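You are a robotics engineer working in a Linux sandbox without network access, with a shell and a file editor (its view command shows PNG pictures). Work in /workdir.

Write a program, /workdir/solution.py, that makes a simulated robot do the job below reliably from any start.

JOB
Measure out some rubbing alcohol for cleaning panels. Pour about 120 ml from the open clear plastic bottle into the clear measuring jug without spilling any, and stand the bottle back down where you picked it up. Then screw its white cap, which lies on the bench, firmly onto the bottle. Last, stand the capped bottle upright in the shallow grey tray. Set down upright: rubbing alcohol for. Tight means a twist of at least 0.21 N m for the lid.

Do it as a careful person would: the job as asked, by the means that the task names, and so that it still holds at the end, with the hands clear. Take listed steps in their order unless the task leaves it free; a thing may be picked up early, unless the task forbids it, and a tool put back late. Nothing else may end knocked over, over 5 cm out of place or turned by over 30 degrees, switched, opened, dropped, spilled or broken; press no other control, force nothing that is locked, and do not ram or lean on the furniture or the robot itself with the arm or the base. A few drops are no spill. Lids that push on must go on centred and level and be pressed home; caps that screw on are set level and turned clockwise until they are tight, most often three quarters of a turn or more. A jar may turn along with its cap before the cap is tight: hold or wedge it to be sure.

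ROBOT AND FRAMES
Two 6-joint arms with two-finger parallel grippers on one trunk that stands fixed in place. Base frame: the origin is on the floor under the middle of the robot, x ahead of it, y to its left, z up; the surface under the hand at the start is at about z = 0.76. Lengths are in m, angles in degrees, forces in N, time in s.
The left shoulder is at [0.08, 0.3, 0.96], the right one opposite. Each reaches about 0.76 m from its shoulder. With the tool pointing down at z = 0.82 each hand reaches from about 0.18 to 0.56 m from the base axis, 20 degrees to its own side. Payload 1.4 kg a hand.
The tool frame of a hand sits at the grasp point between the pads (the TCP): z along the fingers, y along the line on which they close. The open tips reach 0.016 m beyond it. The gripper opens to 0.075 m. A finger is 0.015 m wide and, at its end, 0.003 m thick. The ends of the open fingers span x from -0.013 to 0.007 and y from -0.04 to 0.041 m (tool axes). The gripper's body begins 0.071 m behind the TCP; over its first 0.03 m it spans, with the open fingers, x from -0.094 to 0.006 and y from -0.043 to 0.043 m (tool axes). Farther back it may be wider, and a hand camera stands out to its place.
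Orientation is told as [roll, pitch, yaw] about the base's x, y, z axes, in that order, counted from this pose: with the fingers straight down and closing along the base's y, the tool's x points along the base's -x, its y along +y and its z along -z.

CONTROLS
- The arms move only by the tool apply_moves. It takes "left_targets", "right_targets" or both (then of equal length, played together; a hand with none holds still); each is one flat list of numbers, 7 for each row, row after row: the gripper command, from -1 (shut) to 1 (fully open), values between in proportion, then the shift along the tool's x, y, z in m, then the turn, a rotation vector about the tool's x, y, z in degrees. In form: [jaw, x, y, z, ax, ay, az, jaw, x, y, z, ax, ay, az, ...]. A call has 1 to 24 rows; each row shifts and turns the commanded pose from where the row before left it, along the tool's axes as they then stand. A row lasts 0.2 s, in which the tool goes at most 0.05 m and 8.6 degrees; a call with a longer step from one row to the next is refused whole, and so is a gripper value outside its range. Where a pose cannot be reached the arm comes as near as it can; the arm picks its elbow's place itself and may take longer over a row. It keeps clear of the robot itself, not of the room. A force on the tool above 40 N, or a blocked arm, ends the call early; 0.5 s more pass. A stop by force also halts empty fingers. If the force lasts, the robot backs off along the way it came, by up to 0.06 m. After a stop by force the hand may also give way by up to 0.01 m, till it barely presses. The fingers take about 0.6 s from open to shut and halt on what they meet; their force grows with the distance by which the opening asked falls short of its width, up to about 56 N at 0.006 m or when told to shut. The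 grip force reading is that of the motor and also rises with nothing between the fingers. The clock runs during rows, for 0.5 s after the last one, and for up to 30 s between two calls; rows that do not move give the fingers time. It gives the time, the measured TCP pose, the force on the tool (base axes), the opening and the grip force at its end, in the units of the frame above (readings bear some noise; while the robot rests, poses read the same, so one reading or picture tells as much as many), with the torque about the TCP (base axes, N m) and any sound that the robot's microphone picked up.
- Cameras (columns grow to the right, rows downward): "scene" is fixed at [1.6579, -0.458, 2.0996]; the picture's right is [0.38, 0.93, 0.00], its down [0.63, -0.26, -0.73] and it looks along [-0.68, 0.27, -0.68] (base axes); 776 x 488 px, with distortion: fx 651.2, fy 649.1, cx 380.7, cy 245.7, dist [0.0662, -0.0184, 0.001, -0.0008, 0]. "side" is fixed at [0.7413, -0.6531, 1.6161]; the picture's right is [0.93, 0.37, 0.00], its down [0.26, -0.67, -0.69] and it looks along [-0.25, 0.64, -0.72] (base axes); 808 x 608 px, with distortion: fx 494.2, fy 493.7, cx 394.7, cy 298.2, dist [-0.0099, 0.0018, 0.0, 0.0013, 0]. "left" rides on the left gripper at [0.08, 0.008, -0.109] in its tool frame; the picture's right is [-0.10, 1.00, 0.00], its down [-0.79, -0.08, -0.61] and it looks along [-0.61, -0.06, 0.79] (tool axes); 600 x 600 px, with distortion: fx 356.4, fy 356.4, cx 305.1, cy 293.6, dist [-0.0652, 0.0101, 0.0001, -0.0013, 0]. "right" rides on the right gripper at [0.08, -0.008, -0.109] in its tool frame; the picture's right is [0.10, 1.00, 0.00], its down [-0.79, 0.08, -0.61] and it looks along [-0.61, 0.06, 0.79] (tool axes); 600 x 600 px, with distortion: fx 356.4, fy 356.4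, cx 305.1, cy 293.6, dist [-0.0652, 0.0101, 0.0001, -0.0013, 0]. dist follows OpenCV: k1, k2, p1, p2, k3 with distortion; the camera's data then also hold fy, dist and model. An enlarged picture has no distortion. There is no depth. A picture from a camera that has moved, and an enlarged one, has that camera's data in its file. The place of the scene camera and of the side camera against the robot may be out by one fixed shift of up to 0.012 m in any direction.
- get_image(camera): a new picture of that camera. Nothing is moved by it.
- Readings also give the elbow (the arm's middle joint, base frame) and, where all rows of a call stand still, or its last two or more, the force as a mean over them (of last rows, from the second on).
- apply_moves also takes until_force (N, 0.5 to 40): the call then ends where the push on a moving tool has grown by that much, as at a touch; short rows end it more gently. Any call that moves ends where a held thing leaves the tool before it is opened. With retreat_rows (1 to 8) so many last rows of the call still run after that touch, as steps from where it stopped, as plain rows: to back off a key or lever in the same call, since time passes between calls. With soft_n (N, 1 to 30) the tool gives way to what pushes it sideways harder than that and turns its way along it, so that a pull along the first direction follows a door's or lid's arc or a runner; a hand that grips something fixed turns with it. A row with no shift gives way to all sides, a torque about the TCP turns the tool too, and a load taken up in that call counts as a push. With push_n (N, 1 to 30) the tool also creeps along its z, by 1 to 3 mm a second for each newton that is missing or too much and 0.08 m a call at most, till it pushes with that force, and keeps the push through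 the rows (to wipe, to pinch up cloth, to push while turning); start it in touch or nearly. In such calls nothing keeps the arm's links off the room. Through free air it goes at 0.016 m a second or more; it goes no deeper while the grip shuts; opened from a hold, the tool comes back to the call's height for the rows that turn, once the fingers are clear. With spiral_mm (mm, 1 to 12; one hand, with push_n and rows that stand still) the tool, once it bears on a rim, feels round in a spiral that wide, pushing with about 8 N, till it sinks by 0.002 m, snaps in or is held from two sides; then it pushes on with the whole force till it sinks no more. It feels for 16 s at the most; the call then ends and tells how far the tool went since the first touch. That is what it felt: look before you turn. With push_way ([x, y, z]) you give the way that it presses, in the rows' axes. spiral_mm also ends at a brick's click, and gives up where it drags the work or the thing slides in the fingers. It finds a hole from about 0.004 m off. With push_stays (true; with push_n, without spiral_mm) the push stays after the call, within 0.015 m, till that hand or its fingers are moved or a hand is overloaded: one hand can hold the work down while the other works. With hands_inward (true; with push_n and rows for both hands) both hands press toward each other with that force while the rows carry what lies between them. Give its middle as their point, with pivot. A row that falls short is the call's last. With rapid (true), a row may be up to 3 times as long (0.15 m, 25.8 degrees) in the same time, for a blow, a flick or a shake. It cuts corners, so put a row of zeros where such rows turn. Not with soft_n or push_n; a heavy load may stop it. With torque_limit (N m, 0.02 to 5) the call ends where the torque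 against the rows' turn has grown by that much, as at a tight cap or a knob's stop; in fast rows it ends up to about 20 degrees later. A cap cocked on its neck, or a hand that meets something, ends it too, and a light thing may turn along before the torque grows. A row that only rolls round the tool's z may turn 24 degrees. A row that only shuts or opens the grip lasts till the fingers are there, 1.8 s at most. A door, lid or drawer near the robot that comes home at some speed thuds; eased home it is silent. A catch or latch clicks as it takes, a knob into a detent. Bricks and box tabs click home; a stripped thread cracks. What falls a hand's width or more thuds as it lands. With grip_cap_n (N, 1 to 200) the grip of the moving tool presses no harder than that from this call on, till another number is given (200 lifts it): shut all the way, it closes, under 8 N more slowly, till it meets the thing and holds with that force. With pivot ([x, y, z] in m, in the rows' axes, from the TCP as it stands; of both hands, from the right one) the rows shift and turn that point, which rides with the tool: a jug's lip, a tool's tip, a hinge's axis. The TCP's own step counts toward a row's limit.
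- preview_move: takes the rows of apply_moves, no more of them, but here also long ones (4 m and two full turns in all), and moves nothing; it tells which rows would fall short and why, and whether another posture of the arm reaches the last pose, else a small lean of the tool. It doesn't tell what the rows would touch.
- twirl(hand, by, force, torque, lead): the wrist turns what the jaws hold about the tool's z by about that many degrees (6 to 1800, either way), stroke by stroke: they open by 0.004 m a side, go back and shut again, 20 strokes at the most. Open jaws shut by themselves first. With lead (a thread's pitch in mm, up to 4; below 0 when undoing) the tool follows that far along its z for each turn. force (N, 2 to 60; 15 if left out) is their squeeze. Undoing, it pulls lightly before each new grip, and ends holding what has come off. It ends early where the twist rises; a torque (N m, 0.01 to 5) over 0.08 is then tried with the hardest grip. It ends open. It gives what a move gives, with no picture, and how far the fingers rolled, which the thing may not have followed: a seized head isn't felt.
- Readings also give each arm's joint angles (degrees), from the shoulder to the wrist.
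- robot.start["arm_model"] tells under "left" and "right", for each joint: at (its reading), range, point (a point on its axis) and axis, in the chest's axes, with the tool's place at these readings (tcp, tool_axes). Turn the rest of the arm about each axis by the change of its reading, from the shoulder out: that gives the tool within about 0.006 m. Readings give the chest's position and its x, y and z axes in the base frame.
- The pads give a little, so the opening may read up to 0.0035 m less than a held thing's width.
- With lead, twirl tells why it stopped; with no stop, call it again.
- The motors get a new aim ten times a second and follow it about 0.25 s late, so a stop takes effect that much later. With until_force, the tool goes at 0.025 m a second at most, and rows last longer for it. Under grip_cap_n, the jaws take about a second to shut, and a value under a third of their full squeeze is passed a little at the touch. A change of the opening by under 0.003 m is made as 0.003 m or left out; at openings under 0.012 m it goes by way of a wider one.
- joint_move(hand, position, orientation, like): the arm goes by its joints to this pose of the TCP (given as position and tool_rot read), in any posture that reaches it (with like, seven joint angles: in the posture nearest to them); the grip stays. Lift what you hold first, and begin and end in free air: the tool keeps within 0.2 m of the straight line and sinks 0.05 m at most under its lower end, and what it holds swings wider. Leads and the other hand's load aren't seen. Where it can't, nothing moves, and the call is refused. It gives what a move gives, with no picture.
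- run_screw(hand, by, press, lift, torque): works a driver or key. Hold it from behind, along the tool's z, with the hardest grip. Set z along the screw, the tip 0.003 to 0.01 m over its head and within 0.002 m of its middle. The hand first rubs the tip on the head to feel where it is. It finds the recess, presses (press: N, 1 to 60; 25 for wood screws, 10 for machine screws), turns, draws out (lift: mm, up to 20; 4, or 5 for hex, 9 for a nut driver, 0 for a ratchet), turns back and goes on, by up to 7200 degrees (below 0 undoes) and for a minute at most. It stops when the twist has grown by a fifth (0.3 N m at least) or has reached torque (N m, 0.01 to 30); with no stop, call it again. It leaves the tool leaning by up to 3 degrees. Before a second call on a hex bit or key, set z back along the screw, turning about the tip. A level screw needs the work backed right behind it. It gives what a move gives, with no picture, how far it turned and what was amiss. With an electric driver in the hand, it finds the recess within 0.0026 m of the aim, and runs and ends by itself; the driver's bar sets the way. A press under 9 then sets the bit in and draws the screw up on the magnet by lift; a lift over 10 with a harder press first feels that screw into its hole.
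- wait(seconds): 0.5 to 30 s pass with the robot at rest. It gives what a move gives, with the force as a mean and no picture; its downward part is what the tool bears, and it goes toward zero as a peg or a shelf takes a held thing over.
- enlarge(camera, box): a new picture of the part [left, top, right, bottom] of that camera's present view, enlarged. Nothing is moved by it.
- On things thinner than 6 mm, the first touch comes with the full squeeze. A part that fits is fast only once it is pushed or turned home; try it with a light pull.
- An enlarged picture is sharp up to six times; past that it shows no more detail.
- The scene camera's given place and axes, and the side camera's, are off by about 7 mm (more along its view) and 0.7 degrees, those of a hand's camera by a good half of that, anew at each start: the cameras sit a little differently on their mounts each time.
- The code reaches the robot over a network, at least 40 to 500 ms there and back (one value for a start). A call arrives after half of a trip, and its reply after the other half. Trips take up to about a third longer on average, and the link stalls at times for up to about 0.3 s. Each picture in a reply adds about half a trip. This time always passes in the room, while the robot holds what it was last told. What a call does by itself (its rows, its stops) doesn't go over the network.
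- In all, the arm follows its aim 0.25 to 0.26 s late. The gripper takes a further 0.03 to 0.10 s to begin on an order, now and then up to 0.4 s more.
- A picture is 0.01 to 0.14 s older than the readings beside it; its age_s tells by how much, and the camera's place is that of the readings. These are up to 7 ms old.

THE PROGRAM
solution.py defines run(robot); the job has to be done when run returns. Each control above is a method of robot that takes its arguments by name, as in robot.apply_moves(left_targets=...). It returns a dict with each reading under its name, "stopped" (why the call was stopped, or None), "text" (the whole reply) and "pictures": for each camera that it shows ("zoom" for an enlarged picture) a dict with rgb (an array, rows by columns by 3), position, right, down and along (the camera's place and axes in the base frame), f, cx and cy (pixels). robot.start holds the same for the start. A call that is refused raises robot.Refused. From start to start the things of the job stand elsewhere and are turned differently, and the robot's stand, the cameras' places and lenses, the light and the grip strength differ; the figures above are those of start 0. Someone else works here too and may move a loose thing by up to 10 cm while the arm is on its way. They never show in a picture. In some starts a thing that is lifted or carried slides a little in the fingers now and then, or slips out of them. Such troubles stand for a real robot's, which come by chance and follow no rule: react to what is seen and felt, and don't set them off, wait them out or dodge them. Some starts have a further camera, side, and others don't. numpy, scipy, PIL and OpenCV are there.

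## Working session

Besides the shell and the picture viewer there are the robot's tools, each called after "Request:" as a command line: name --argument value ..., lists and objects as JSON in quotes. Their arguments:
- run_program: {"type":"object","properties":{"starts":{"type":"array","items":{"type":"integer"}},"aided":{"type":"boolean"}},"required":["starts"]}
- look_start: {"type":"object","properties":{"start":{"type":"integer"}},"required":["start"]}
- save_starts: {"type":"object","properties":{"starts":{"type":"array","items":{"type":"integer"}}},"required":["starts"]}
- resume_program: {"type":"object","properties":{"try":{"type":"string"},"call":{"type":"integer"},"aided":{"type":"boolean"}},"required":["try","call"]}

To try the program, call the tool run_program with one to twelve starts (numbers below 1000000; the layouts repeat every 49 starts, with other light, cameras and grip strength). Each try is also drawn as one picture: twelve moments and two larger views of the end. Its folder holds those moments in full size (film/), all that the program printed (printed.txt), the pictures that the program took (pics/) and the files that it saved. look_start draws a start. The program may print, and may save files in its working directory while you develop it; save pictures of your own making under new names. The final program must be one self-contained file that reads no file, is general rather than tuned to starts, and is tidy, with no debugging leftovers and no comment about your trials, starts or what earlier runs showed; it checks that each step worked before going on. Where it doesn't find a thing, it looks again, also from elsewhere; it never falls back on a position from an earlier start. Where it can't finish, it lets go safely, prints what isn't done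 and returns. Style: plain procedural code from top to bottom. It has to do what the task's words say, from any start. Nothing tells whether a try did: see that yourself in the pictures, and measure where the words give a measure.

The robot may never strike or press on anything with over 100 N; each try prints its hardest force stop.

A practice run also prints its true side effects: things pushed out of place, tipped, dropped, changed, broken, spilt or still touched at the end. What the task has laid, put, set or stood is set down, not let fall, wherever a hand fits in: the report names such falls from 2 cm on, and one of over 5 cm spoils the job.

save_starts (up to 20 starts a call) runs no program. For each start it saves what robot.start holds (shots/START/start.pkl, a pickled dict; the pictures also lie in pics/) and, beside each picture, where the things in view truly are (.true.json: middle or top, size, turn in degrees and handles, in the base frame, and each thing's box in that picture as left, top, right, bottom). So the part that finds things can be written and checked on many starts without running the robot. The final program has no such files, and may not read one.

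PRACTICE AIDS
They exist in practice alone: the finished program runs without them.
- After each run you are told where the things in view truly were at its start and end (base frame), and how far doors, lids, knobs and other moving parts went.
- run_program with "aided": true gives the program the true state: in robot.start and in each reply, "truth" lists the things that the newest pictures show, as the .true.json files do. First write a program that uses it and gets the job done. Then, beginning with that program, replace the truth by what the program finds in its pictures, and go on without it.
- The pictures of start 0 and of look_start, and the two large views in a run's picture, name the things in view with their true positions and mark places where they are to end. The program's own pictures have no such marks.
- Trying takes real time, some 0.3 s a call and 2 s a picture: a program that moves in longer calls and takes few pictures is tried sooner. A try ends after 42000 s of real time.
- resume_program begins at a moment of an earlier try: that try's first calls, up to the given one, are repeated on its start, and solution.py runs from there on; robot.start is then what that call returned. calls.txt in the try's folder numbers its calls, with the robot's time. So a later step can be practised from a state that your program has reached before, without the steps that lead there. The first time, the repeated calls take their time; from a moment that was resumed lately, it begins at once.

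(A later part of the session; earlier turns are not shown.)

```bash
cd /workdir; cat parts/f_survey.py parts/g_grasp.py
```

```text
# ---------------------------------------------------------------- looking round

# Poses of the left hand (TCP, azimuth, pitch, roll) from which the bench is surveyed; the right hand mirrors them.
SURVEYS = [[((0.36, 0.30, 1.05), 0, 70, 0), ((0.42, 0.42, 1.04), 15, 65, 60),
            ((0.46, 0.10, 1.04), -30, 55, -60), ((0.38, 0.14, 1.04), -35, 62, 0)],
           [((0.50, 0.36, 1.02), 5, 55, 0), ((0.50, 0.20, 1.02), -25, 58, 0), ((0.40, 0.02, 1.04), -55, 52, 0)]]
# How each thing is looked at: height of the point aimed at, elevations, least distance, angle off the camera's axis.
SIGHTS = {"bottle": (0.08, (40, 30, 50, 22), 0.30, 20), "cap": (0.008, (48, 38, 30), 0.24, 20),
          "jug": (0.02, (22, 26), 0.42, 27), "tray": (0.0, (42, 32, 25), 0.46, 18)}


def survey(arms, room):
    """Find every thing whose place isn't known, with the cameras of the hands that are empty."""
    held = [arm["held"]["name"] for arm in arms if arm["held"]]
    views = []
    for poses in SURVEYS:
        missing = [name for name in POSTS if name not in room and name not in held]
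        if not missing:
            return
        for arm in (arm for arm in arms if arm["held"] is None):
            side, first = arm["side"], not arm["levelled"]
            own = []
            for p, azimuth, pitch, roll in poses:
                goal = joints_for(arm, (np.array(p) * [1, side, 1], aim(azimuth * side, pitch, roll * side)))
                if goal is not None and clearance(arm, room, [goal]) > 0.03:
                    go(arm, room, goal)
                    own.append(look_at_bench(arm))
            if first:
                fit_mount(arm, own)
            views += [place_view(arm, view) for view in own]
            go(arm, room, rest_posture(arm))
        for name in missing:
            place = find(views, name) if views else None
            if place:
                room[name] = place
    for name in POSTS:
        if name not in room and name not in held:
            raise Setback(f"the {name} is nowhere to be seen")


def viewing_posture(arm, room, name):
    """A posture from which the hand's camera has a free sight of a thing."""
    height, elevations, least, off_axis = SIGHTS[name]
    target = room[name]["foot"] + height * UP
    radial, others = bearing(target - arm["points"][0]), robot_balls(arm["other"])

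    def options():
        for distance in least + np.arange(0, 0.25, 0.04):
            for elevation in elevations:
                for azimuth in radial + arm["side"] * np.array([0, -12, 12, -25, 25, -40, 40]):
                    R = aim(azimuth, elevation + 37.7 - off_axis)
                    C = target - distance * aim(azimuth, elevation)[:, 2]
                    q = joints_for(arm, (C - R @ arm["mount"][0], R), spare=5)
                    if q is not None:
                        in_sight = room_round(balls_between(C, target + 0.01 * UP, 0.0), room, others, name)
                        yield min(clearance(arm, room, [q]) - 0.02, in_sight), q

    posture = first_good(options(), 0.03, 0.0)
    if posture is None:
        raise Setback(f"the {arm['hand']} hand finds no place from which to see the {name}")
    return posture


def still_there(arm, room, name):
    """Whether a thing in sight stands where it stood. Its place is brought up to date."""
    before = room.pop(name)
    place = find([look_at_bench(arm)], name, before)
    if place is None:
        raise Setback(f"the {name} is not where it was")
    stayed = np.linalg.norm(place["foot"] - before["foot"]) < 0.02
    room[name] = {**place, "azimuth": before["azimuth"]} if name == "jug" else place
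    return stayed


def look_up(arm, room, name):
    """Go and look at a thing, and follow it if it has been moved."""
    for _ in range(3):
        go(arm, room, viewing_posture(arm, room, name))
        if still_there(arm, room, name):
            return
    del room[name]
    raise Setback(f"the {name} is not where it was")


# ---------------------------------------------------------------- picking up and setting down
# A grip, and likewise arm["held"], is the foot and the axis of a round thing in the tool's axes.

def grip_of(pitch, height, depth):
    """The grip with the TCP so high over a thing's foot and so far beyond its axis."""
    R = aim(0, pitch)
    return {"foot": R.T @ [-depth, 0, -height], "axis": R.T @ UP}


POURING_GRIPS = [grip_of(22, 0.072, 0.006), grip_of(17, 0.08, 0.006), grip_of(27, 0.076, 0.002)]
HOLDING_GRIPS = [grip_of(15, 0.088, -0.003), grip_of(21, 0.082, -0.004)]
CAP_GRIPS = [grip_of(50, 0.0215, -0.005), grip_of(44, 0.022, -0.005)]
# How each thing is picked up: its width, the jaws' opening, the squeeze in N, and where the hand halts
# to look, behind and above the grasp.
PICKS = {"bottle": (0.062, JAW, 25, 0.075, 0.015), "cap": (0.032, 0.055, 25, 0.02, 0.035)}
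CARRY = 0.065                       # how far a thing is lifted off the bench


def holding_pose(grip, azimuth, foot, axis=UP):
    """The pose of a hand that points to an azimuth and has a thing in this grip, at this foot and along this axis."""
    R = aim(azimuth, 0)
    R = swing(UP, axis) @ swing(R @ grip["axis"], UP) @ R
    return foot - R @ grip["foot"], R


def held_place(arm):
    p, R = pose_now(arm)
    return p + R @ arm["held"]["foot"], R @ arm["held"]["axis"]


def note_held(arm, foot, axis):
    p, R = pose_now(arm)
    arm["held"].update(foot=R.T @ (foot - p), axis=R.T @ axis)


def see_near(arm, name, foot, axis, spans):
    """The foot and axis of the bottle or the cap right before the hand's camera."""
    if name == "cap":
        view, reaches = look_closely(arm, foot + 0.008 * axis, 0.036), [0.004, 0.003, 0.002, 0.0012, 0.0008, 0.0006]
    else:
        view, reaches = look(arm), [0.004, 0.003, 0.002, 0.0015, 0.001, 0.001]
    foot, axis, score = fit_outline(view, "near " + name, foot, axis, spans, reaches)
    if score < SURE["near " + name]:
        raise Setback(f"the {name} is not where the hand expects it")
    return foot, axis


def check_held(arm):
    """See how the thing now lies in the fingers."""
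    note_held(arm, *see_near(arm, arm["held"]["name"], *held_place(arm), [0.002, 0.006, 0.008, 0.02, 0.1]))


def front_pose(name, grip, azimuth, foot):
    behind, above = PICKS[name][3:]
    return holding_pose(grip, azimuth, foot - behind * heading(azimuth) + above * UP)


def plan_grasp(arm, room, name, grips):
    """The grip and the azimuth with which the hand gets at a thing freely, or None."""
    foot = room[name]["foot"]
    radial = bearing(foot - arm["points"][0])

    def options():
        for grip in grips:
            for azimuth in radial + np.array([0, 10, -10, 20, -20, 30, -30, 40, -40, 50, -50]):
                front, grasp = front_pose(name, grip, azimuth, foot), holding_pose(grip, azimuth, foot)
                lifted = holding_pose(grip, azimuth, foot + CARRY * UP)
                way = postures_along(arm, [front, *blend(front, grasp, 0.03), lifted], spare=4)
                if way:
                    yield clearance(arm, room, way, name), (grip, azimuth)

    return first_good(options(), 0.016, 0.004)


def pick_up(arm, room, name, grips):
    """Take a thing off the bench. Returns the place where it stood."""
    width, opening, squeeze = PICKS[name][:3]
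    set_jaw(arm, opening)
    look_up(arm, room, name)
    plan = plan_grasp(arm, room, name, grips)
    if plan is None:
        raise Setback(f"the {arm['hand']} hand cannot get at the {name}")
    (grip, azimuth), foot = plan, room[name]["foot"]
    go_to(arm, room, front_pose(name, grip, azimuth, foot))
    foot = see_near(arm, name, foot, UP, [0.008, 0.008, 0.003, 0, 0])[0]
    settle(arm, front_pose(name, grip, azimuth, foot), 0.002)
    move(arm, holding_pose(grip, azimuth, foot), 0.01)
    settle(arm, holding_pose(grip, azimuth, foot))
    foot = see_near(arm, name, foot, UP, [0.005, 0.005, 0.003, 0, 0])[0]
    settle(arm, holding_pose(grip, azimuth, foot))
    free_lead = lead_now(arm)
    set_jaw(arm, 0, grip_cap_n=squeeze)
    if not width - 0.006 < gap(arm) < width + 0.003:
        raise Setback(f"the fingers did not close on the {name}")
    del room[name]
    arm["held"] = {"name": name, "width": width, "free_lead": free_lead}
    note_held(arm, foot, UP)
    for height in (0.03, CARRY):
        move(arm, holding_pose(arm["held"], azimuth, foot + height * UP), 0.008)
    check_held(arm)
    return {"foot": np.r_[foot[:2], BENCH], "azimuth": azimuth}


def set_down(arm, room, foot, azimuth):
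    """Stand what the hand holds at this place, let go of it and back out."""
    held = arm["held"]
    go_to(arm, room, holding_pose(held, azimuth, foot + CARRY * UP))
    check_held(arm)
    near = holding_pose(held, azimuth, foot + 0.008 * UP)
    move(arm, near, 0.008)
    settle(arm, near, 0.002)
    move(arm, holding_pose(held, azimuth, foot), 0.004)
    for depth in (0.002, 0.006, 0.012):
        # The command gives up the lead that carried the weight, so that the hand stays still when it opens.
        unloaded = joints_for(arm, holding_pose(held, azimuth, foot - depth * UP), joints_now(arm), 0.5)
        if unloaded is None:
            raise Setback(f"the {arm['hand']} hand cannot reach where it has to go")
        command(arm, joint_line(arm, arm["sent"], unloaded + held["free_lead"], 0.005, 1.0))
        stands, axis = held_place(arm)
        if stands[2] < foot[2] + 0.003:
            break
    if stands[2] > foot[2] + 0.01 or angle_between(axis, UP) > 8:
        raise Setback(f"the {held['name']} does not stand yet")
    arm["held"] = None
    room[held["name"]] = {"foot": np.r_[stands[:2], foot[2]], "azimuth": 0.0}
    set_jaw(arm, PICKS[held["name"]][1])
    back_out(arm, room, held["name"])
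```

```bash
cd /workdir; cat parts/h_pour.py parts/i_cap.py parts/j_run.py
```

```text
# ---------------------------------------------------------------- pouring

# For each tilt of the bottle: the height of its lip over the jug's rim, and how far the lip lies beyond the
# jug's middle. Whatever runs down the outside of the bottle drips into the jug.
TILTS = [0, 30, 45, 60, 70, 80, 90, 115]
LIP_HEIGHTS = [0.187, 0.177, 0.157, 0.127, 0.1, 0.074, 0.053, 0.048]
LIP_SHIFTS = [0.0, 0.025, 0.04, 0.025, 0.006, 0.0, -0.002, -0.004]
MOST_TILT = 110


def pouring_pose(grip, jug, way, tilt):
    """The hand's pose with the bottle tilted over the jug. A way is the azimuths of the tilt and of the hand."""
    toward = heading(way[0])
    lip = jug + (JUG_RIM + np.interp(tilt, TILTS, LIP_HEIGHTS)) * UP + np.interp(tilt, TILTS, LIP_SHIFTS) * toward
    axis = turn(np.cross(UP, toward), tilt) @ UP
    return holding_pose(grip, way[1], lip - LIP * axis, axis)


def plan_pour(arm, room, grip):
    """A way in which this hand can tilt the bottle over the jug, or None."""
    jug = room["jug"]["foot"]
    radial = bearing(jug - arm["points"][0])

    def options():
        for across in (75, 60, 90, 105, 45):
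            for sense in (-arm["side"], arm["side"]):
                way = (radial + sense * across, radial + sense * (across - 42))
                poses = [pouring_pose(grip, jug, way, tilt) for tilt in range(0, MOST_TILT + 1, 10)]
                postures = postures_along(arm, poses, spare=5)
                if postures:
                    yield clearance(arm, room, postures, "bottle"), way

    return first_good(options(), 0.008, 0.002)


def tilt_bottle(arm, jug, way, tilt, rate):
    """Tilt the bottle from where it is, at so many degrees a second."""
    now = angle_between(held_place(arm)[1], UP)
    tilts = np.linspace(now, tilt, int(np.ceil(abs(tilt - now) / (0.2 * rate))) + 1)[1:]
    follow(arm, [pouring_pose(arm["held"], jug, way, each) for each in tilts])


def wall_shades(view, foot):
    """The jug's near wall, unrolled: rows from its floor up in steps of a quarter of a millimetre."""
    depth, angle = np.mgrid[-0.002:0.036:0.00025, -60:60:120j]
    radius, angle = 0.048 + 0.0735 * depth, np.radians(angle + bearing(view["C"] - foot))
    points = foot + np.stack([radius * np.cos(angle), radius * np.sin(angle), JUG_FLOOR + depth], -1)
    return shade_at(view, project(view, points), 1.0).mean(-1)


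def volume_in(view, empty, foot):
    """How much is in the jug. Through the wall the liquid shows as a bright band; a thin layer reads as 0."""
    profile = np.median(wall_shades(view, foot) - wall_shades(empty, foot), axis=1)
    rows = np.arange(20, len(profile) - 10)
    steps = np.array([profile[row - 6:row].mean() - profile[row:row + 6].mean() for row in rows])
    depth = (rows[steps.argmax()] - 0.5) * 0.00025 - 0.002
    return 1e6 * np.pi * depth * (0.048 + 0.037 * depth) ** 2 if steps.max() > 0.04 else 0.0


def look_at_jug(watcher, gauge):
    return volume_in(look_closely(watcher, gauge["aim"], 0.075), gauge["empty"], gauge["foot"])


def make_gauge(watcher, jug):
    """What it takes to read the level: the empty jug's picture and exact place, and the time that a reading takes."""
    gauge = {"aim": jug + 0.025 * UP}
    gauge["empty"] = look_closely(watcher, gauge["aim"], 0.075)
    gauge["foot"] = fit_outline(gauge["empty"], "jug foot", jug, UP, [0.005, 0.008, 0.003, 0, 0],
                                [0.002, 0.002, 0.0015, 0.001, 0.001])[0]
    wait(watcher, 0.5)
    began = watcher["reply"]["t"]
    for _ in range(3):
        look_at_jug(watcher, gauge)
    wait(watcher, 0.5)
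    gauge["period"] = (watcher["reply"]["t"] - began - 1.0) / 3.6
    return gauge


def let_flow(arm, jug, way, gauge, volume, tilt):
    """Keep the bottle tilted until the dose is about to be in the jug. Returns the tilt at which it ended."""
    tilt_bottle(arm, jug, way, tilt, 16)
    readings, clock = [], arm["reply"]["t"]
    while True:
        clock += gauge["period"]
        readings.append((clock, max(look_at_jug(arm["other"], gauge), volume)))
        recent = [each for each in readings if each[0] > clock - 3 and each[1] > 0]
        times, volumes = np.array(recent or [(clock, 0)]).T
        rate = np.clip(np.polyfit(times - clock, volumes, 1)[0], 0, 30) if np.ptp(times) > 0.7 else 10.0
        level = np.mean(volumes + rate * (clock - times))
        if level + rate * (1.5 * gauge["period"] + 0.6) > DOSE:
            return tilt
        if clock > arm["reply"]["t"] + 1.6 and (level == 0 or rate < (9 if level < 80 else 4)):
            if tilt >= MOST_TILT:
                return tilt
            tilt = min(tilt + 2.5, MOST_TILT)
            tilt_bottle(arm, jug, way, tilt, 13)
            clock = arm["reply"]["t"]


def pour(arms, room, job):
    """Pour the dose into the jug, while the other hand's camera watches the level."""
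    arm = next((arm for arm in arms if arm["held"]), None)
    if arm is None:
        able = [arm for arm in arms if plan_grasp(arm, room, "bottle", POURING_GRIPS) and plan_pour(arm, room, POURING_GRIPS[0])]
        if not able:
            raise Setback("neither hand can both take the bottle and tilt it over the jug")
        arm = able[0]
        job["home"] = pick_up(arm, room, "bottle", POURING_GRIPS)
    watcher, jug = arm["other"], room["jug"]["foot"]
    way = plan_pour(arm, room, arm["held"])
    if way is None:
        raise Setback("the hand cannot tilt the bottle over the jug")
    go_to(arm, room, pouring_pose(arm["held"], jug, way, 0))
    check_held(arm)
    go(watcher, room, viewing_posture(watcher, room, "jug"))
    if not still_there(watcher, room, "jug"):
        raise Setback("the jug has been moved")
    tilt_bottle(arm, jug, way, 60, 20)
    settle(arm, pouring_pose(arm["held"], jug, way, 60), 0.003)
    gauge = make_gauge(watcher, room["jug"]["foot"])
    tilt, volume = 92, 0.0
    for _ in range(3):
        tilt = let_flow(arm, jug, way, gauge, volume, tilt) - 3
        tilt_bottle(arm, jug, way, 50, 35)
        wait(arm, 2)
        volume = look_at_jug(watcher, gauge)
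        if volume > DOSE - 9:
            break
    tilt_bottle(arm, jug, way, 0, 25)
    wait(arm, 1)
    go(watcher, room, rest_posture(watcher))
    print(f"About {volume:.0f} ml are in the jug.")


def stand_back(arms, room, job):
    """Stand the bottle where it was picked up."""
    arm = next((arm for arm in arms if arm["held"]), None)
    set_down(arm, room, job["home"]["foot"], job["home"]["azimuth"])
    go(arm, room, rest_posture(arm))


# ---------------------------------------------------------------- capping
# One hand holds the bottle in the air between the arms; the other faces it and turns the cap in strokes.

STATION = np.array([0.40, 0.0, 0.822])      # the bottle's foot
STROKE = 60                                 # degrees
TWIST = 0.3                                 # N m


def see_neck(capper):
    """Find the bottle's collar with the capper's camera. Returns the view."""
    holder = capper["other"]
    foot, axis = held_place(holder)
    view = look_closely(capper, foot + LIP * axis, 0.042)
    foot, axis, score = fit_outline(view, "collar", foot, axis, [0.008, 0.008, 0.006, 0, 0],
                                    [0.004, 0.003, 0.002, 0.0012, 0.0008, 0.0006, 0.0006])
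    if score < SURE["collar"]:
        raise Setback("the bottle's neck is not where the hand expects it")
    note_held(holder, foot, axis)
    return view


def see_cap(capper, foot, axis):
    """The cap's foot and axis, and its offset from the bottle's axis and height over the bottle's foot."""
    view = see_neck(capper)
    foot, axis, score = fit_outline(view, "near cap", foot, axis, [0.003, 0.004, 0.004, 0.04, 0.06],
                                    [0.003, 0.002, 0.0012, 0.0008, 0.0006, 0.0006])
    if score < SURE["near cap"]:
        raise Setback("the cap is not where the hand expects it")
    bottle, upright = held_place(capper["other"])
    height = (foot - bottle) @ upright
    return foot, axis, np.linalg.norm(foot - bottle - height * upright), height


def over_neck(capper, grip, azimuth, height):
    foot, axis = held_place(capper["other"])
    return holding_pose(grip, azimuth, foot + height * axis, axis)


def swivel(arm, point, axis, degrees, step, sink=0.0, **options):
    """Turn the hand about an axis through a point, counterclockwise from above. Returns whether it met a stop."""
    p, R = pose_now(arm)
    parts = np.linspace(0, 1, int(np.ceil(abs(degrees) / step)) + 1)[1:]
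    return follow(arm, [(point + turn(axis, degrees * k) @ (p - point) - sink * k * axis, turn(axis, degrees * k) @ R)
                        for k in parts], **options)


def hand_azimuth(arm):
    return bearing(np.cross(pose_now(arm)[1][:, 1], UP))


def seat_cap(capper, azimuth):
    """Set the cap level over the neck and give it a first turn. Returns whether it has sunk onto the neck."""
    held = capper["held"]
    for height in (0.016, 0.005, 0.005, 0.005):
        settle(capper, over_neck(capper, held, azimuth, LIP + height), 0.0007)
        foot, axis, offset, _ = see_cap(capper, *held_place(capper))
        note_held(capper, foot, axis)
        if height < 0.01 and offset < 0.0008:
            break
    free_lead = lead_now(capper)
    for height in (LIP + 0.002, LIP - 0.001, LIP - 0.005, CAP_HOME):
        move(capper, over_neck(capper, held, azimuth, height), 0.002)
    swivel(capper, *held_place(capper), -STROKE, 3, 0.003, torque_limit=TWIST)
    command(capper, joint_line(capper, capper["sent"], joints_now(capper) + free_lead, 0.003, 1.0))
    foot, axis, offset, height = see_cap(capper, *held_place(capper))
    note_held(capper, foot, axis)
    if height < CAP_HOME + 0.006:
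        return True
    swivel(capper, foot, axis, azimuth - hand_azimuth(capper), 5)
    move(capper, over_neck(capper, held, azimuth, LIP + 0.016), 0.004)
    return False


def tighten(capper, azimuth):
    """Turn the cap on the neck clockwise, stroke by stroke, until it has stopped the hand twice running."""
    holder, stops = capper["other"], 0
    for _ in range(16):
        foot, axis = held_place(holder)
        set_jaw(capper, 0.05)
        swivel(capper, foot, axis, azimuth - hand_azimuth(capper), 7)
        foot, axis = held_place(holder)
        height = see_cap(capper, foot + (CAP_HOME + 0.001) * axis, axis)[3]
        if stops == 2:
            return
        settle(capper, over_neck(capper, CAP_GRIPS[0], azimuth, height), 0.0015)
        set_jaw(capper, 0, grip_cap_n=32)
        if abs(gap(capper) - 0.031) > 0.003:
            raise Setback("the fingers did not close on the cap")
        stopped = swivel(capper, *held_place(holder), -STROKE, 3, 0.0005, torque_limit=TWIST)
        stops = stops + 1 if stopped else 0
    raise Setback("the cap does not get tight")


def screw_cap(arms, room, job):
    """Screw the cap onto the bottle."""
    capper, holder = arms
    side = capper["side"]
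    azimuth = STROKE / 2 - 80 * side
    if holder["held"] is None:
        job["home"] = pick_up(holder, room, "bottle", HOLDING_GRIPS)
    if capper["held"] is None:
        go_to(holder, room, holding_pose(holder["held"], 55 * side, STATION + [0, -0.22 * side, 0.01]))
        pick_up(capper, room, "cap", CAP_GRIPS)
    go_to(capper, room, holding_pose(capper["held"], azimuth, STATION + (LIP + 0.05) * UP - 0.07 * heading(azimuth)))
    go_to(holder, room, holding_pose(holder["held"], 100 * side, STATION))
    check_held(holder)
    settle(holder, holding_pose(holder["held"], 100 * side, STATION), 0.002)
    move(capper, over_neck(capper, capper["held"], azimuth, LIP + 0.025))
    if not any(seat_cap(capper, azimuth) for _ in range(4)):
        raise Setback("the cap does not go onto the neck")
    capper["held"] = None
    tighten(capper, azimuth)
    back_out(capper, room, None)
    go(capper, room, rest_posture(capper))


# ---------------------------------------------------------------- the tray, and the job as a whole

def plan_tray(arm, room, grip):
    """A spot near the middle of the tray, and an azimuth with which the hand clears its rim; or None."""
    middle = room["tray"]["foot"] + TRAY_FLOOR * UP
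    radial = bearing(middle - arm["points"][0])

    def options():
        for shift in (0, 0.02, -0.02, 0.035, -0.035, 0.05, -0.05):
            for azimuth in radial - arm["side"] * np.array([0, 15, -15, 30, 45, 60, -30]):
                foot = middle + shift * heading(azimuth)
                way = postures_along(arm, [holding_pose(grip, azimuth, foot + z * UP) for z in (CARRY, 0)], spare=4)
                if way:
                    yield clearance(arm, room, way, "bottle"), (foot, azimuth)

    return first_good(options(), 0.016, 0.004)


def stand_in_tray(arms, room, job):
    """Stand the capped bottle in the tray."""
    arm = next((arm for arm in arms if arm["held"]), None)
    plan = plan_tray(arm, room, arm["held"])
    go_to(arm, room, holding_pose(arm["held"], plan[1], plan[0] + CARRY * UP))
    go(arm["other"], room, viewing_posture(arm["other"], room, "tray"))
    if not still_there(arm["other"], room, "tray"):
        raise Setback("the tray has been moved")
    set_down(arm, room, *plan)
    for each in arms:
        go(each, room, rest_posture(each))


def rise(arms, room, job):
    """Lift both hands clear of whatever stands on the bench."""
    for arm in arms:
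        p = pose_now(arm)[0]
        above = (np.r_[p[:2], BENCH + 0.275], aim(bearing(p - arm["points"][0]), 62))
        play(arm, joint_line(arm, joints_now(arm), joints_for(arm, above)))


def regroup(arms, room):
    """After a setback, take the empty hands out of the way."""
    for arm in arms:
        if arm["held"] is None:
            set_jaw(arm, JAW)
            if clearance(arm, room, [joints_now(arm)]) < 0.02:
                back_out(arm, room, None)
            go(arm, room, rest_posture(arm))


def run(robot):
    arms = [make_arm(robot, "left"), make_arm(robot, "right")]
    arms[0]["other"], arms[1]["other"] = arms[1], arms[0]
    room, job = {}, {}
    rise(arms, room, job)
    steps = [(pour, "pouring 120 ml into the jug"), (stand_back, "standing the bottle back"),
             (screw_cap, "screwing the cap on"), (stand_in_tray, "standing the bottle in the tray")]
    for step, words in steps:
        for attempt in range(4):
            try:
                if attempt:
                    regroup(arms, room)
                survey(arms, room)
                step(arms, room, job)
                break
            except (Setback, robot.Refused) as setback:
                print(f"While {words}: {setback}.")
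        else:
            print("Not done:", words)
            return
    print("The job is done.")
```

```bash
cd /workdir; cat dev/x_log.py dev/x_dry.py; cat dev/env.py; cat dev/t_plan.py
```

```text
# ---- dev logging
import pickle, sys, time
np.set_printoptions(precision=4,suppress=True,linewidth=220)
_print=print; LOGF=open('log.txt','w')
def print(*a):
    _print(*a,file=LOGF,flush=True)
    if str(a[0]).startswith(('While','Not ','The ','About','  MOVED','  SLID')): _print(*a)
VIEWS=[]; FITS=[]; ARMS={}; TRACE=[]; T0=time.time()
def tr(arm):
    return {t['name'][:3]:t for t in arm['reply'].get('truth',[]) if 'centre' in t and t['name'][:4] in ('rubb','lid','meas','tray')}
def brief(arm):
    T=tr(arm); return ' '.join('%s%s/%s/%d'%(k[0].upper(),np.array(T[k]['centre']),T[k]['tilt'],T[k]['yaw']) for k in ('rub','lid') if k in T)
def stack(n=5):
    f=sys._getframe(2); o=[]
    while f and len(o)<n:
        nm=f.f_code.co_name
        if nm=='run' or nm=='_run': break
        if not nm.startswith('<') and nm not in('look_closely','wrapped'): o.append(nm)
        f=f.f_back
    return o
_look=look
def look(arm,box=None):
    v=_look(arm,box); ARMS[arm['hand']]=arm
    v['tag']='<'.join(stack(4)); v['truth']=tr(arm); v['pose']=pose_now(arm); v['i']=len(VIEWS); v['held']=arm['held'] and dict(arm['held']); VIEWS.append(v); return v
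_fit=fit_outline
def fit_outline(view,name,foot,axis,spans,reaches):
    r=_fit(view,name,foot,axis,spans,reaches)
    FITS.append(dict(i=view['i'],name=name,foot=foot,axis=axis,spans=spans,reaches=reaches,out=r))
    print('  fit',view['i'],name,view['tag'],ARMS[view['hand']]['reply']['t'],'d',((r[0]-foot)*1000).round(1),'lean %.1f'%angle_between(r[1],axis),'sc %.2f'%r[2]); return r
_find=find
def find(views,name,near=None):
    r=_find(views,name,near); T=tr(ARMS[views[-1]['hand']]); k={'bottle':'rub','cap':'lid','jug':'mea','tray':'tra'}[name]
    e=''
    if r and k in T:
        c=np.array(T[k]['centre'])-(.014*heading(T[k]['yaw']) if k=='mea' else 0); e='err %s'%((r['foot']-c)[:2]*1000).round()
    print('  find',name,len(views),r and r['foot'],e,'moved %.0f'%(1000*np.linalg.norm(r['foot']-near['foot'])) if r and near else ''); return r
_take=take_reply; LAST={}
def take_reply(arm,reply):
    arm['reply']=reply; T=tr(arm); ARMS[arm['hand']]=arm
    TRACE.append((reply['t'],arm['hand'],stack(4),{k:v for k,v in reply.items() if k not in('pictures','text')},arm['sent'].copy(),{a['hand']:(pose_now({**a,'reply':reply}),a['held'] and a['held']['name']) for a in (arm,arm['other'])}))
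    if reply['stopped']: print('  STOP',reply['t'],stack(4),reply['stopped'])
    for k in reply:
        if 'sound' in k or 'hear' in k: print('  SOUND',reply['t'],reply[k])
    holding={a['held']['name'][:3].replace('bot','rub').replace('cap','lid'):a for a in (arm,arm['other']) if a['held'] and 'foot' in a['held']}
    for k,t in T.items():
        c=np.array(t['centre'])
        if k in holding:
            p,R=pose_now({**holding[k],'reply':reply}); c=R.T@(c-p); key=k+holding[k]['hand']
            for o in [o for o in LAST if o.startswith(k) and o!=key]: del LAST[o]
            if key in LAST and np.linalg.norm(c-LAST[key])>.004: print('  SLID',reply['t'],k,((c-LAST[key])*1000).round(),stack(4))
            LAST[key]=c
        else:
            for o in [o for o in LAST if o.startswith(k) and o!=k]: del LAST[o]
            if k in LAST and np.linalg.norm(c-LAST[k])>.004 and not (k=='lid' and c[2]>.85): print('  MOVED',reply['t'],k,((c-LAST[k])*1000).round(),t['tilt'],stack(5))
            LAST[k]=c
    return _take(arm,reply)
def logged(name,show=lambda a,r:''):
    f=globals()[name]
    def wrapped(*a,**k):
        r=f(*a,**k); arm=a[0] if isinstance(a[0],dict) else a[0][0]; h=arm['hand']; rp=arm['reply']
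        print(name,h[0],'t',rp['t'],'(%d)'%(time.time()-T0),show(a,r),brief(arm),'gap',gap(arm),rp[h+'_finger_force']); return r
    globals()[name]=wrapped
for n in ('pick_up','set_down','back_out','seat_cap','tighten','pour'): logged(n)
logged('set_jaw',lambda a,r:'%.3f p %s'%(a[1],pose_now(a[0])[0]))
logged('swivel',lambda a,r:'%.0f az %.0f stop %s tq %s %s'%(a[3],hand_azimuth(a[0]),r,a[0]['reply'][a[0]['hand']+'_torque'][2],a[0]['reply'][a[0]['other']['hand']+'_torque'][2]))
logged('see_cap',lambda a,r:'off %.1f h %.1f lean %.1f'%(r[2]*1000,r[3]*1000,angle_between(r[1],held_place(a[0]['other'])[1])))
logged('tilt_bottle',lambda a,r:'%.0f -> %.1f'%(a[3],angle_between(held_place(a[0])[1],UP)))
_laj=look_at_jug
def look_at_jug(w,g):
    r=_laj(w,g); print('  jug',VIEWS[-1]['i'],'%.1f'%r); VIEWS[-1]['gauge']=(g['empty']['i'],g['foot']); return r
_run=run
def run(robot):
    try: _run(robot)
    except Exception as e:
        import traceback; traceback.print_exc(file=LOGF); LOGF.flush(); _print('CRASH',repr(e),[f.name for f in traceback.extract_tb(e.__traceback__)])
    finally:
        for v in VIEWS:
            v.pop('shades',0); v['rgb']=cv2.imencode('.jpg',v['rgb'],[1,97])[1].tobytes(); v['free']=cv2.imencode('.png',v['free'])[1].tobytes()
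        pickle.dump((VIEWS,FITS,TRACE,{h:{k:v for k,v in a.items() if k not in('robot','other','reply')} for h,a in ARMS.items()}),open('log.pkl','wb'))
def let_flow(arm,jug,way,gauge,volume,tilt):
    tilt_bottle(arm,jug,way,66,16); return 66
def look_at_jug(w,g): return 120
import sys,glob,pickle,json,time,os
for f in sorted(glob.glob('/workdir/parts/*.py')): exec(compile(open(f).read(),f,'exec'))
np.set_printoptions(precision=4,suppress=True,linewidth=200)
def views(run):
    V=pickle.load(open(glob.glob('/workdir/runs/'+run+'*')[0]+'/views.pkl','rb'))
    for v in V:
        if isinstance(v['rgb'],bytes): v['rgb']=cv2.imdecode(np.frombuffer(v['rgb'],np.uint8),1)
    return V
def draw(im,uv,col,sc=1):
    if np.abs(uv).max()<4000: cv2.polylines(im,[np.round(((uv+.5)*sc-.5)*16).astype(np.int32)],False,col,1,cv2.LINE_AA,4)
def dots(im,uv,col,sc=1,r=1):
    for u in np.reshape(uv,(-1,2)):
        if np.abs(u).max()<4000: cv2.circle(im,tuple(np.round(((u+.5)*sc-.5)*16).astype(int)),r*16,col,-1,cv2.LINE_AA,4)
def circ(c,r,n=64):
    t=np.linspace(0,2*np.pi,n)
    return np.c_[c[0]+r*np.cos(t),c[1]+r*np.sin(t),np.full(n,c[2])]
def bgr(v,gamma=1): return (255*(v['rgb'][:,:,::-1]/255.)**gamma).astype(np.uint8).copy()
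def tile(ims,cols,name='v/a.png',size=None):
    if size: ims=[cv2.resize(i,None,fx=size/i.shape[1],fy=size/i.shape[1],interpolation=cv2.INTER_AREA) for i in ims]
    H=max(i.shape[0] for i in ims);W=max(i.shape[1] for i in ims)
    o=np.zeros((H*((len(ims)+cols-1)//cols),W*cols,3),np.uint8)
    for k,i in enumerate(ims): o[(k//cols)*H:(k//cols)*H+i.shape[0],(k%cols)*W:(k%cols)*W+i.shape[1]]=i if i.ndim==3 else i[...,None]
    cv2.imwrite(name,o)
class Rb: pass
def fake(s):
    rb=Rb(); rb.start=pickle.load(open(f'/workdir/shots/{s}/start.pkl','rb'))
    L,R=make_arm(rb,'left'),make_arm(rb,'right'); L['other']=R; R['other']=L
    return L,R
def true_things(s):
    return {t['name'][:4].strip():t for t in json.load(open(f'/workdir/shots/{s%49}/pics/000_scene.true.json'))['things'] if 'centre' in t and 'size' in t}
def load(run):
    d=glob.glob('/workdir/runs/'+run)[0]; V=views(run+'/../'+os.path.basename(d)+'/.') if 0 else pickle.load(open(d+'/views.pkl','rb'))
    (L,R),extra=pickle.load(open(d+'/state.pkl','rb')); L['other']=R; R['other']=L
    for v in V:
        if isinstance(v['rgb'],bytes): v['rgb']=cv2.imdecode(np.frombuffer(v['rgb'],np.uint8),1)
    return L,R,V,extra
def feet(T):
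    f=lambda n:np.r_[T[n]['centre'][:2],BENCH]
    return {'bottle':f('rubb'),'cap':f('lid'),'jug':f('meas')-.014*heading(T['meas']['yaw']),'tray':f('tray')}
S13=[1,4,10,11,19,22,31,35,40,46,56,57]
def show_outline(im,v,outline,base,axis=UP,col=(0,255,0),sc=1):
    g=globals(); old=g['edge_votes']; got=[]
    g['edge_votes']=lambda view,points,t,k,r: got.append(points)
    outline_votes(v,outline,base[None],axis[None],.001); g['edge_votes']=old
    dots(im,project(v,got[0][0]),col,sc)
exec(open('/workdir/dev/env.py').read())
def put(arm,q):
    p,R=chain(arm,q)[:2]; r=dict(arm['reply']); h=arm['hand']
    r[h+'_position']=p; r[h+'_tool_rot']=Rotation.from_matrix(R@TOOL_DOWN.T).as_euler('xyz',degrees=True); r[h+'_joint angles']=np.insert(q,2,0)
    arm['reply']=arm['other']['reply']=r; arm['sent']=q
def jaw(arm,g): arm['reply']=arm['other']['reply']={**arm['reply'],arm['hand']+'_finger_gap':g}
LOG=[]
def play(arm,way,**o):
    c=clearance(arm,ROOM,way); t=max(angle_between(true_pose(arm,q)[1]@arm['held']['axis'],UP) for q in way) if arm['held'] else 0
    LOG.append('%d/%.0f%s'%(len(way),c*1000,'/t%.0f'%t if t>5 else '')); put(arm,way[-1])
def settle(*a,**k): pass
def mkroom(s):
    T=true_things(s); F=feet(T)
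    return {n:{'foot':F[n],'azimuth':T[k]['yaw'] if n in('jug','tray') else 0} for n,k in (('bottle','rubb'),('cap','lid'),('jug','meas'),('tray','tray'))}
def fakepick(arm,room,name,grips):
    jaw(arm,PICKS[name][1]); go(arm,room,viewing_posture(arm,room,name))
    grip,az=plan_grasp(arm,room,name,grips); foot=room[name]['foot']
    go_to(arm,room,front_pose(name,grip,az,foot)); put(arm,joints_for(arm,holding_pose(grip,az,foot)))
    LOG.append('[%s g%d %+.0f c%.0f]'%(name[0],[g is grip for g in grips].index(True),az-bearing(foot-arm['points'][0]),1000*clearance(arm,room,[joints_now(arm)],name)))
    del room[name]; arm['held']={**grip,'name':name}; jaw(arm,PICKS[name][0]); put(arm,joints_for(arm,holding_pose(grip,az,foot+CARRY*UP))); return foot,az
def fakedown(arm,room,foot,az):
    go_to(arm,room,holding_pose(arm['held'],az,foot+CARRY*UP)); put(arm,joints_for(arm,holding_pose(arm['held'],az,foot))); arm['held']=None; jaw(arm,JAW)
    room['bottle']={'foot':foot,'azimuth':0}; back_out(arm,room,'bottle')
def dry(s,room=None):
    global ROOM
    L,R=fake(0); ROOM=room=room or mkroom(s); LOG.clear(); t=time.time()
    put(L,rest_posture(L)); put(R,rest_posture(R))
    try:
        foot,az=fakepick(L,room,'bottle',POURING_GRIPS); way=plan_pour(L,room,L['held']); j=room['jug']['foot']
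        LOG.append('{w%.0f c%.0f}'%(way[0]-bearing(j-L['points'][0]),1000*clearance(L,room,postures_along(L,[pouring_pose(L['held'],j,way,t) for t in range(0,111,5)]))))
        go_to(L,room,pouring_pose(L['held'],j,way,0)); go(R,room,viewing_posture(R,room,'jug')); C=camera_at(R,pose_now(R))[0]
        LOG.append('{d%.2f a%.0f c%.0f}'%(np.linalg.norm(C-j),bearing(j-C),1000*clearance(L,{},postures_along(L,[pouring_pose(L['held'],j,way,t) for t in range(0,111,10)]))))
        go(R,room,rest_posture(R)); fakedown(L,room,foot,az); go(L,room,rest_posture(L))
        fakepick(R,room,'bottle',HOLDING_GRIPS); go_to(R,room,holding_pose(R['held'],55,STATION+[0,-.22,.01])); fakepick(L,room,'cap',CAP_GRIPS)
        go_to(L,room,holding_pose(L['held'],-50,STATION+(LIP+.05)*UP-.07*heading(-50))); go_to(R,room,holding_pose(R['held'],100,STATION))
        put(L,joints_for(L,over_neck(L,L['held'],-50,CAP_HOME))); L['held']=None; jaw(L,.05); back_out(L,room,None); go(L,room,rest_posture(L))
        f,az=plan_tray(R,room,R['held']); LOG.append('[t %.0f %+.0f]'%(1000*(f-room['tray']['foot'])@heading(az),az-bearing(f-R['points'][0])))
        go_to(R,room,holding_pose(R['held'],az,f+CARRY*UP)); go(L,room,viewing_posture(L,room,'tray')); fakedown(R,room,f,az); go(L,room,rest_posture(L)); go(R,room,rest_posture(R))
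    except Exception as e: LOG.append('!!!! %r line %d'%(e,e.__traceback__.tb_lineno))
    print(s,' '.join(LOG),'%.0fs'%(time.time()-t),flush=True)
if __name__=='__main__':
    for s in (map(int,sys.argv[1:]) if sys.argv[1:] else range(49)): dry(s)
```

```bash
cd /workdir; ls runs/018_start1; grep -n -B3 -A3 "STOP" runs/018_start1/log.txt | cut -c1-250 | head -90; cat runs/018_start1/printed.txt | head -30
```

```text
calls.txt
film
film.png
log.pkl
log.txt
pics
printed.txt
solution.py
29-set_jaw r t 161.6 (248) 0.000 p [ 0.5931 -0.0313  0.8478] R[ 0.598 -0.027  0.839]/0/39 L[ 0.48  -0.03   0.768]/0/-90 gap 0.0587 21.9
30-  fit 19 near bottle see_near<check_held<pick_up<screw_cap 165.7 d [4.3 2.6 0.5] lean 2.7 sc 0.37
31-pick_up r t 165.7 (259)  R[ 0.594 -0.031  0.893]/1/38 L[ 0.48  -0.03   0.768]/0/-90 gap 0.0586 20.9
32:  STOP 169.3 ['command', 'play', 'go', 'go_to'] stopped in row 5 (right hand): the held thing left the tool; the commanded pose is now the measured one
33-  SLID 169.3 rub [69. 34. 56.] ['command', 'play', 'go', 'go_to']
34-While screwing the cap on: the bottle slipped out of the fingers.
35-set_jaw l t 170.9 (317) 0.075 p [0.3202 0.3608 1.0775] R[ 0.584 -0.049  0.839]/1/52 L[ 0.48  -0.03   0.768]/0/-90 gap 0.0746 0.0
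--
42-set_jaw r t 239.4 (1395) 0.000 p [ 0.5854 -0.0527  0.8497] R[ 0.588 -0.052  0.839]/0/160 L[ 0.48  -0.03   0.768]/0/-90 gap 0.0578 21.9
43-  fit 31 near bottle see_near<check_held<pick_up<screw_cap 243.6 d [ 0.1 -0.1 -0.1] lean 0.5 sc 0.36
44-pick_up r t 243.6 (1426)  R[ 0.583 -0.053  0.898]/1/160 L[ 0.48  -0.03   0.768]/0/-90 gap 0.0578 21.8
45:  STOP 246.4 ['command', 'play', 'go', 'go_to'] stopped in row 4 (right hand): the held thing left the tool; the commanded pose is now the measured one
46-  SLID 246.4 rub [74. 34. 61.] ['command', 'play', 'go', 'go_to']
47-While screwing the cap on: the bottle slipped out of the fingers.
48-set_jaw l t 248.1 (1432) 0.075 p [0.3181 0.358  1.0808] R[ 0.587 -0.055  0.839]/0/163 L[ 0.48  -0.03   0.768]/0/-90 gap 0.0746 0.0
--
53-  fit 41 near bottle see_near<pick_up<screw_cap 303.6 d [-1.1 -3.9  0.6] lean 0.0 sc 0.38
54-  fit 42 near bottle see_near<pick_up<screw_cap 311.1 d [-0.1  1.5  0.2] lean 0.0 sc 0.37
55-set_jaw r t 315.2 (1515) 0.000 p [ 0.5839 -0.0598  0.8477] R[ 0.587 -0.056  0.839]/0/163 L[ 0.48  -0.03   0.768]/0/-90 gap 0.0586 21.1
56:  STOP 320.2 ['command', 'play', 'follow', 'move'] stopped in row 8 (right hand): the held thing left the tool; the commanded pose is now the measured one
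57-  SLID 320.2 rub [78. -0.  5.] ['command', 'play', 'follow', 'move']
58-While screwing the cap on: the bottle slipped out of the fingers.
59-set_jaw l t 321.9 (1532) 0.075 p [0.3163 0.3569 1.0782] R[ 0.579 -0.061  0.839]/0/160 L[ 0.48  -0.03   0.768]/0/-90 gap 0.0746 0.0
--
118-  fit 68 near cap see_neck<see_cap<tighten<screw_cap 521.2 d [ 1.  -0.6 -7.7] lean 1.0 sc 0.53
119-see_cap l t 521.2 (2006) off 2.1 h 139.8 lean 1.0 R[0.398 0.008 0.904]/2/-123 L[0.397 0.006 0.979]/2/21 gap 0.0494 0.1
120-set_jaw l t 525.8 (2018) 0.000 p [0.3912 0.0144 0.9936] R[0.398 0.008 0.904]/2/-123 L[0.397 0.006 0.979]/2/21 gap 0.0306 28.4
121:  STOP 530.2 ['command', 'play', 'follow', 'swivel'] stopped in row 8 (left hand): the torque grew by the amount asked; the commanded pose is now the measured one
122-swivel l t 530.2 (2032) -60 az -69 stop True tq -0.04 0.17 R[0.398 0.008 0.904]/2/-123 L[0.397 0.006 0.979]/2/2 gap 0.0306 28.3
123-set_jaw l t 532.0 (2037) 0.050 p [0.3947 0.0168 0.994 ] R[0.399 0.008 0.903]/2/-124 L[0.397 0.006 0.978]/2/1 gap 0.0496 0.0
124-swivel l t 533.5 (2041) 19 az -50 stop False tq -0.08 0.1 R[0.398 0.008 0.903]/2/-124 L[0.397 0.006 0.977]/2/1 gap 0.0496 0.1
--
126-  fit 69 near cap see_neck<see_cap<tighten<screw_cap 533.5 d [ 1.6 -1.3 -6.5] lean 1.4 sc 0.54
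127-see_cap l t 533.5 (2043) off 1.3 h 140.2 lean 1.4 R[0.398 0.008 0.903]/2/-124 L[0.397 0.006 0.977]/2/1 gap 0.0496 0.1
128-set_jaw l t 537.9 (2052) 0.000 p [0.3926 0.0135 0.992 ] R[0.398 0.008 0.902]/1/-124 L[0.397 0.006 0.977]/1/1 gap 0.0305 28.4
129:  STOP 539.3 ['command', 'play', 'follow', 'swivel'] stopped in row 3 (left hand): the torque grew by the amount asked; the commanded pose is now the measured one
130-swivel l t 539.3 (2056) -60 az -52 stop True tq -0.16 0.19 R[0.398 0.008 0.902]/1/-124 L[0.397 0.006 0.977]/1/-1 gap 0.0305 27.9
131-set_jaw l t 541.1 (2061) 0.050 p [0.3932 0.0149 0.9915] R[0.399 0.007 0.901]/1/-124 L[0.398 0.006 0.976]/1/-1 gap 0.0494 0.2
132-swivel l t 542.2 (2065) 2 az -50 stop False tq -0.06 0.07 R[0.399 0.007 0.901]/1/-124 L[0.398 0.006 0.976]/1/-1 gap 0.0494 0.0
About 120 ml are in the jug.
  SLID 169.3 rub [69. 34. 56.] ['command', 'play', 'go', 'go_to']
While screwing the cap on: the bottle slipped out of the fingers.
  SLID 246.4 rub [74. 34. 61.] ['command', 'play', 'go', 'go_to']
While screwing the cap on: the bottle slipped out of the fingers.
  SLID 320.2 rub [78. -0.  5.] ['command', 'play', 'follow', 'move']
While screwing the cap on: the bottle slipped out of the fingers.
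While standing the bottle in the tray: the cap is nowhere to be seen.
While standing the bottle in the tray: the cap is nowhere to be seen.
While standing the bottle in the tray: the cap is nowhere to be seen.
While standing the bottle in the tray: the cap is nowhere to be seen.
Not done: standing the bottle in the tray
```

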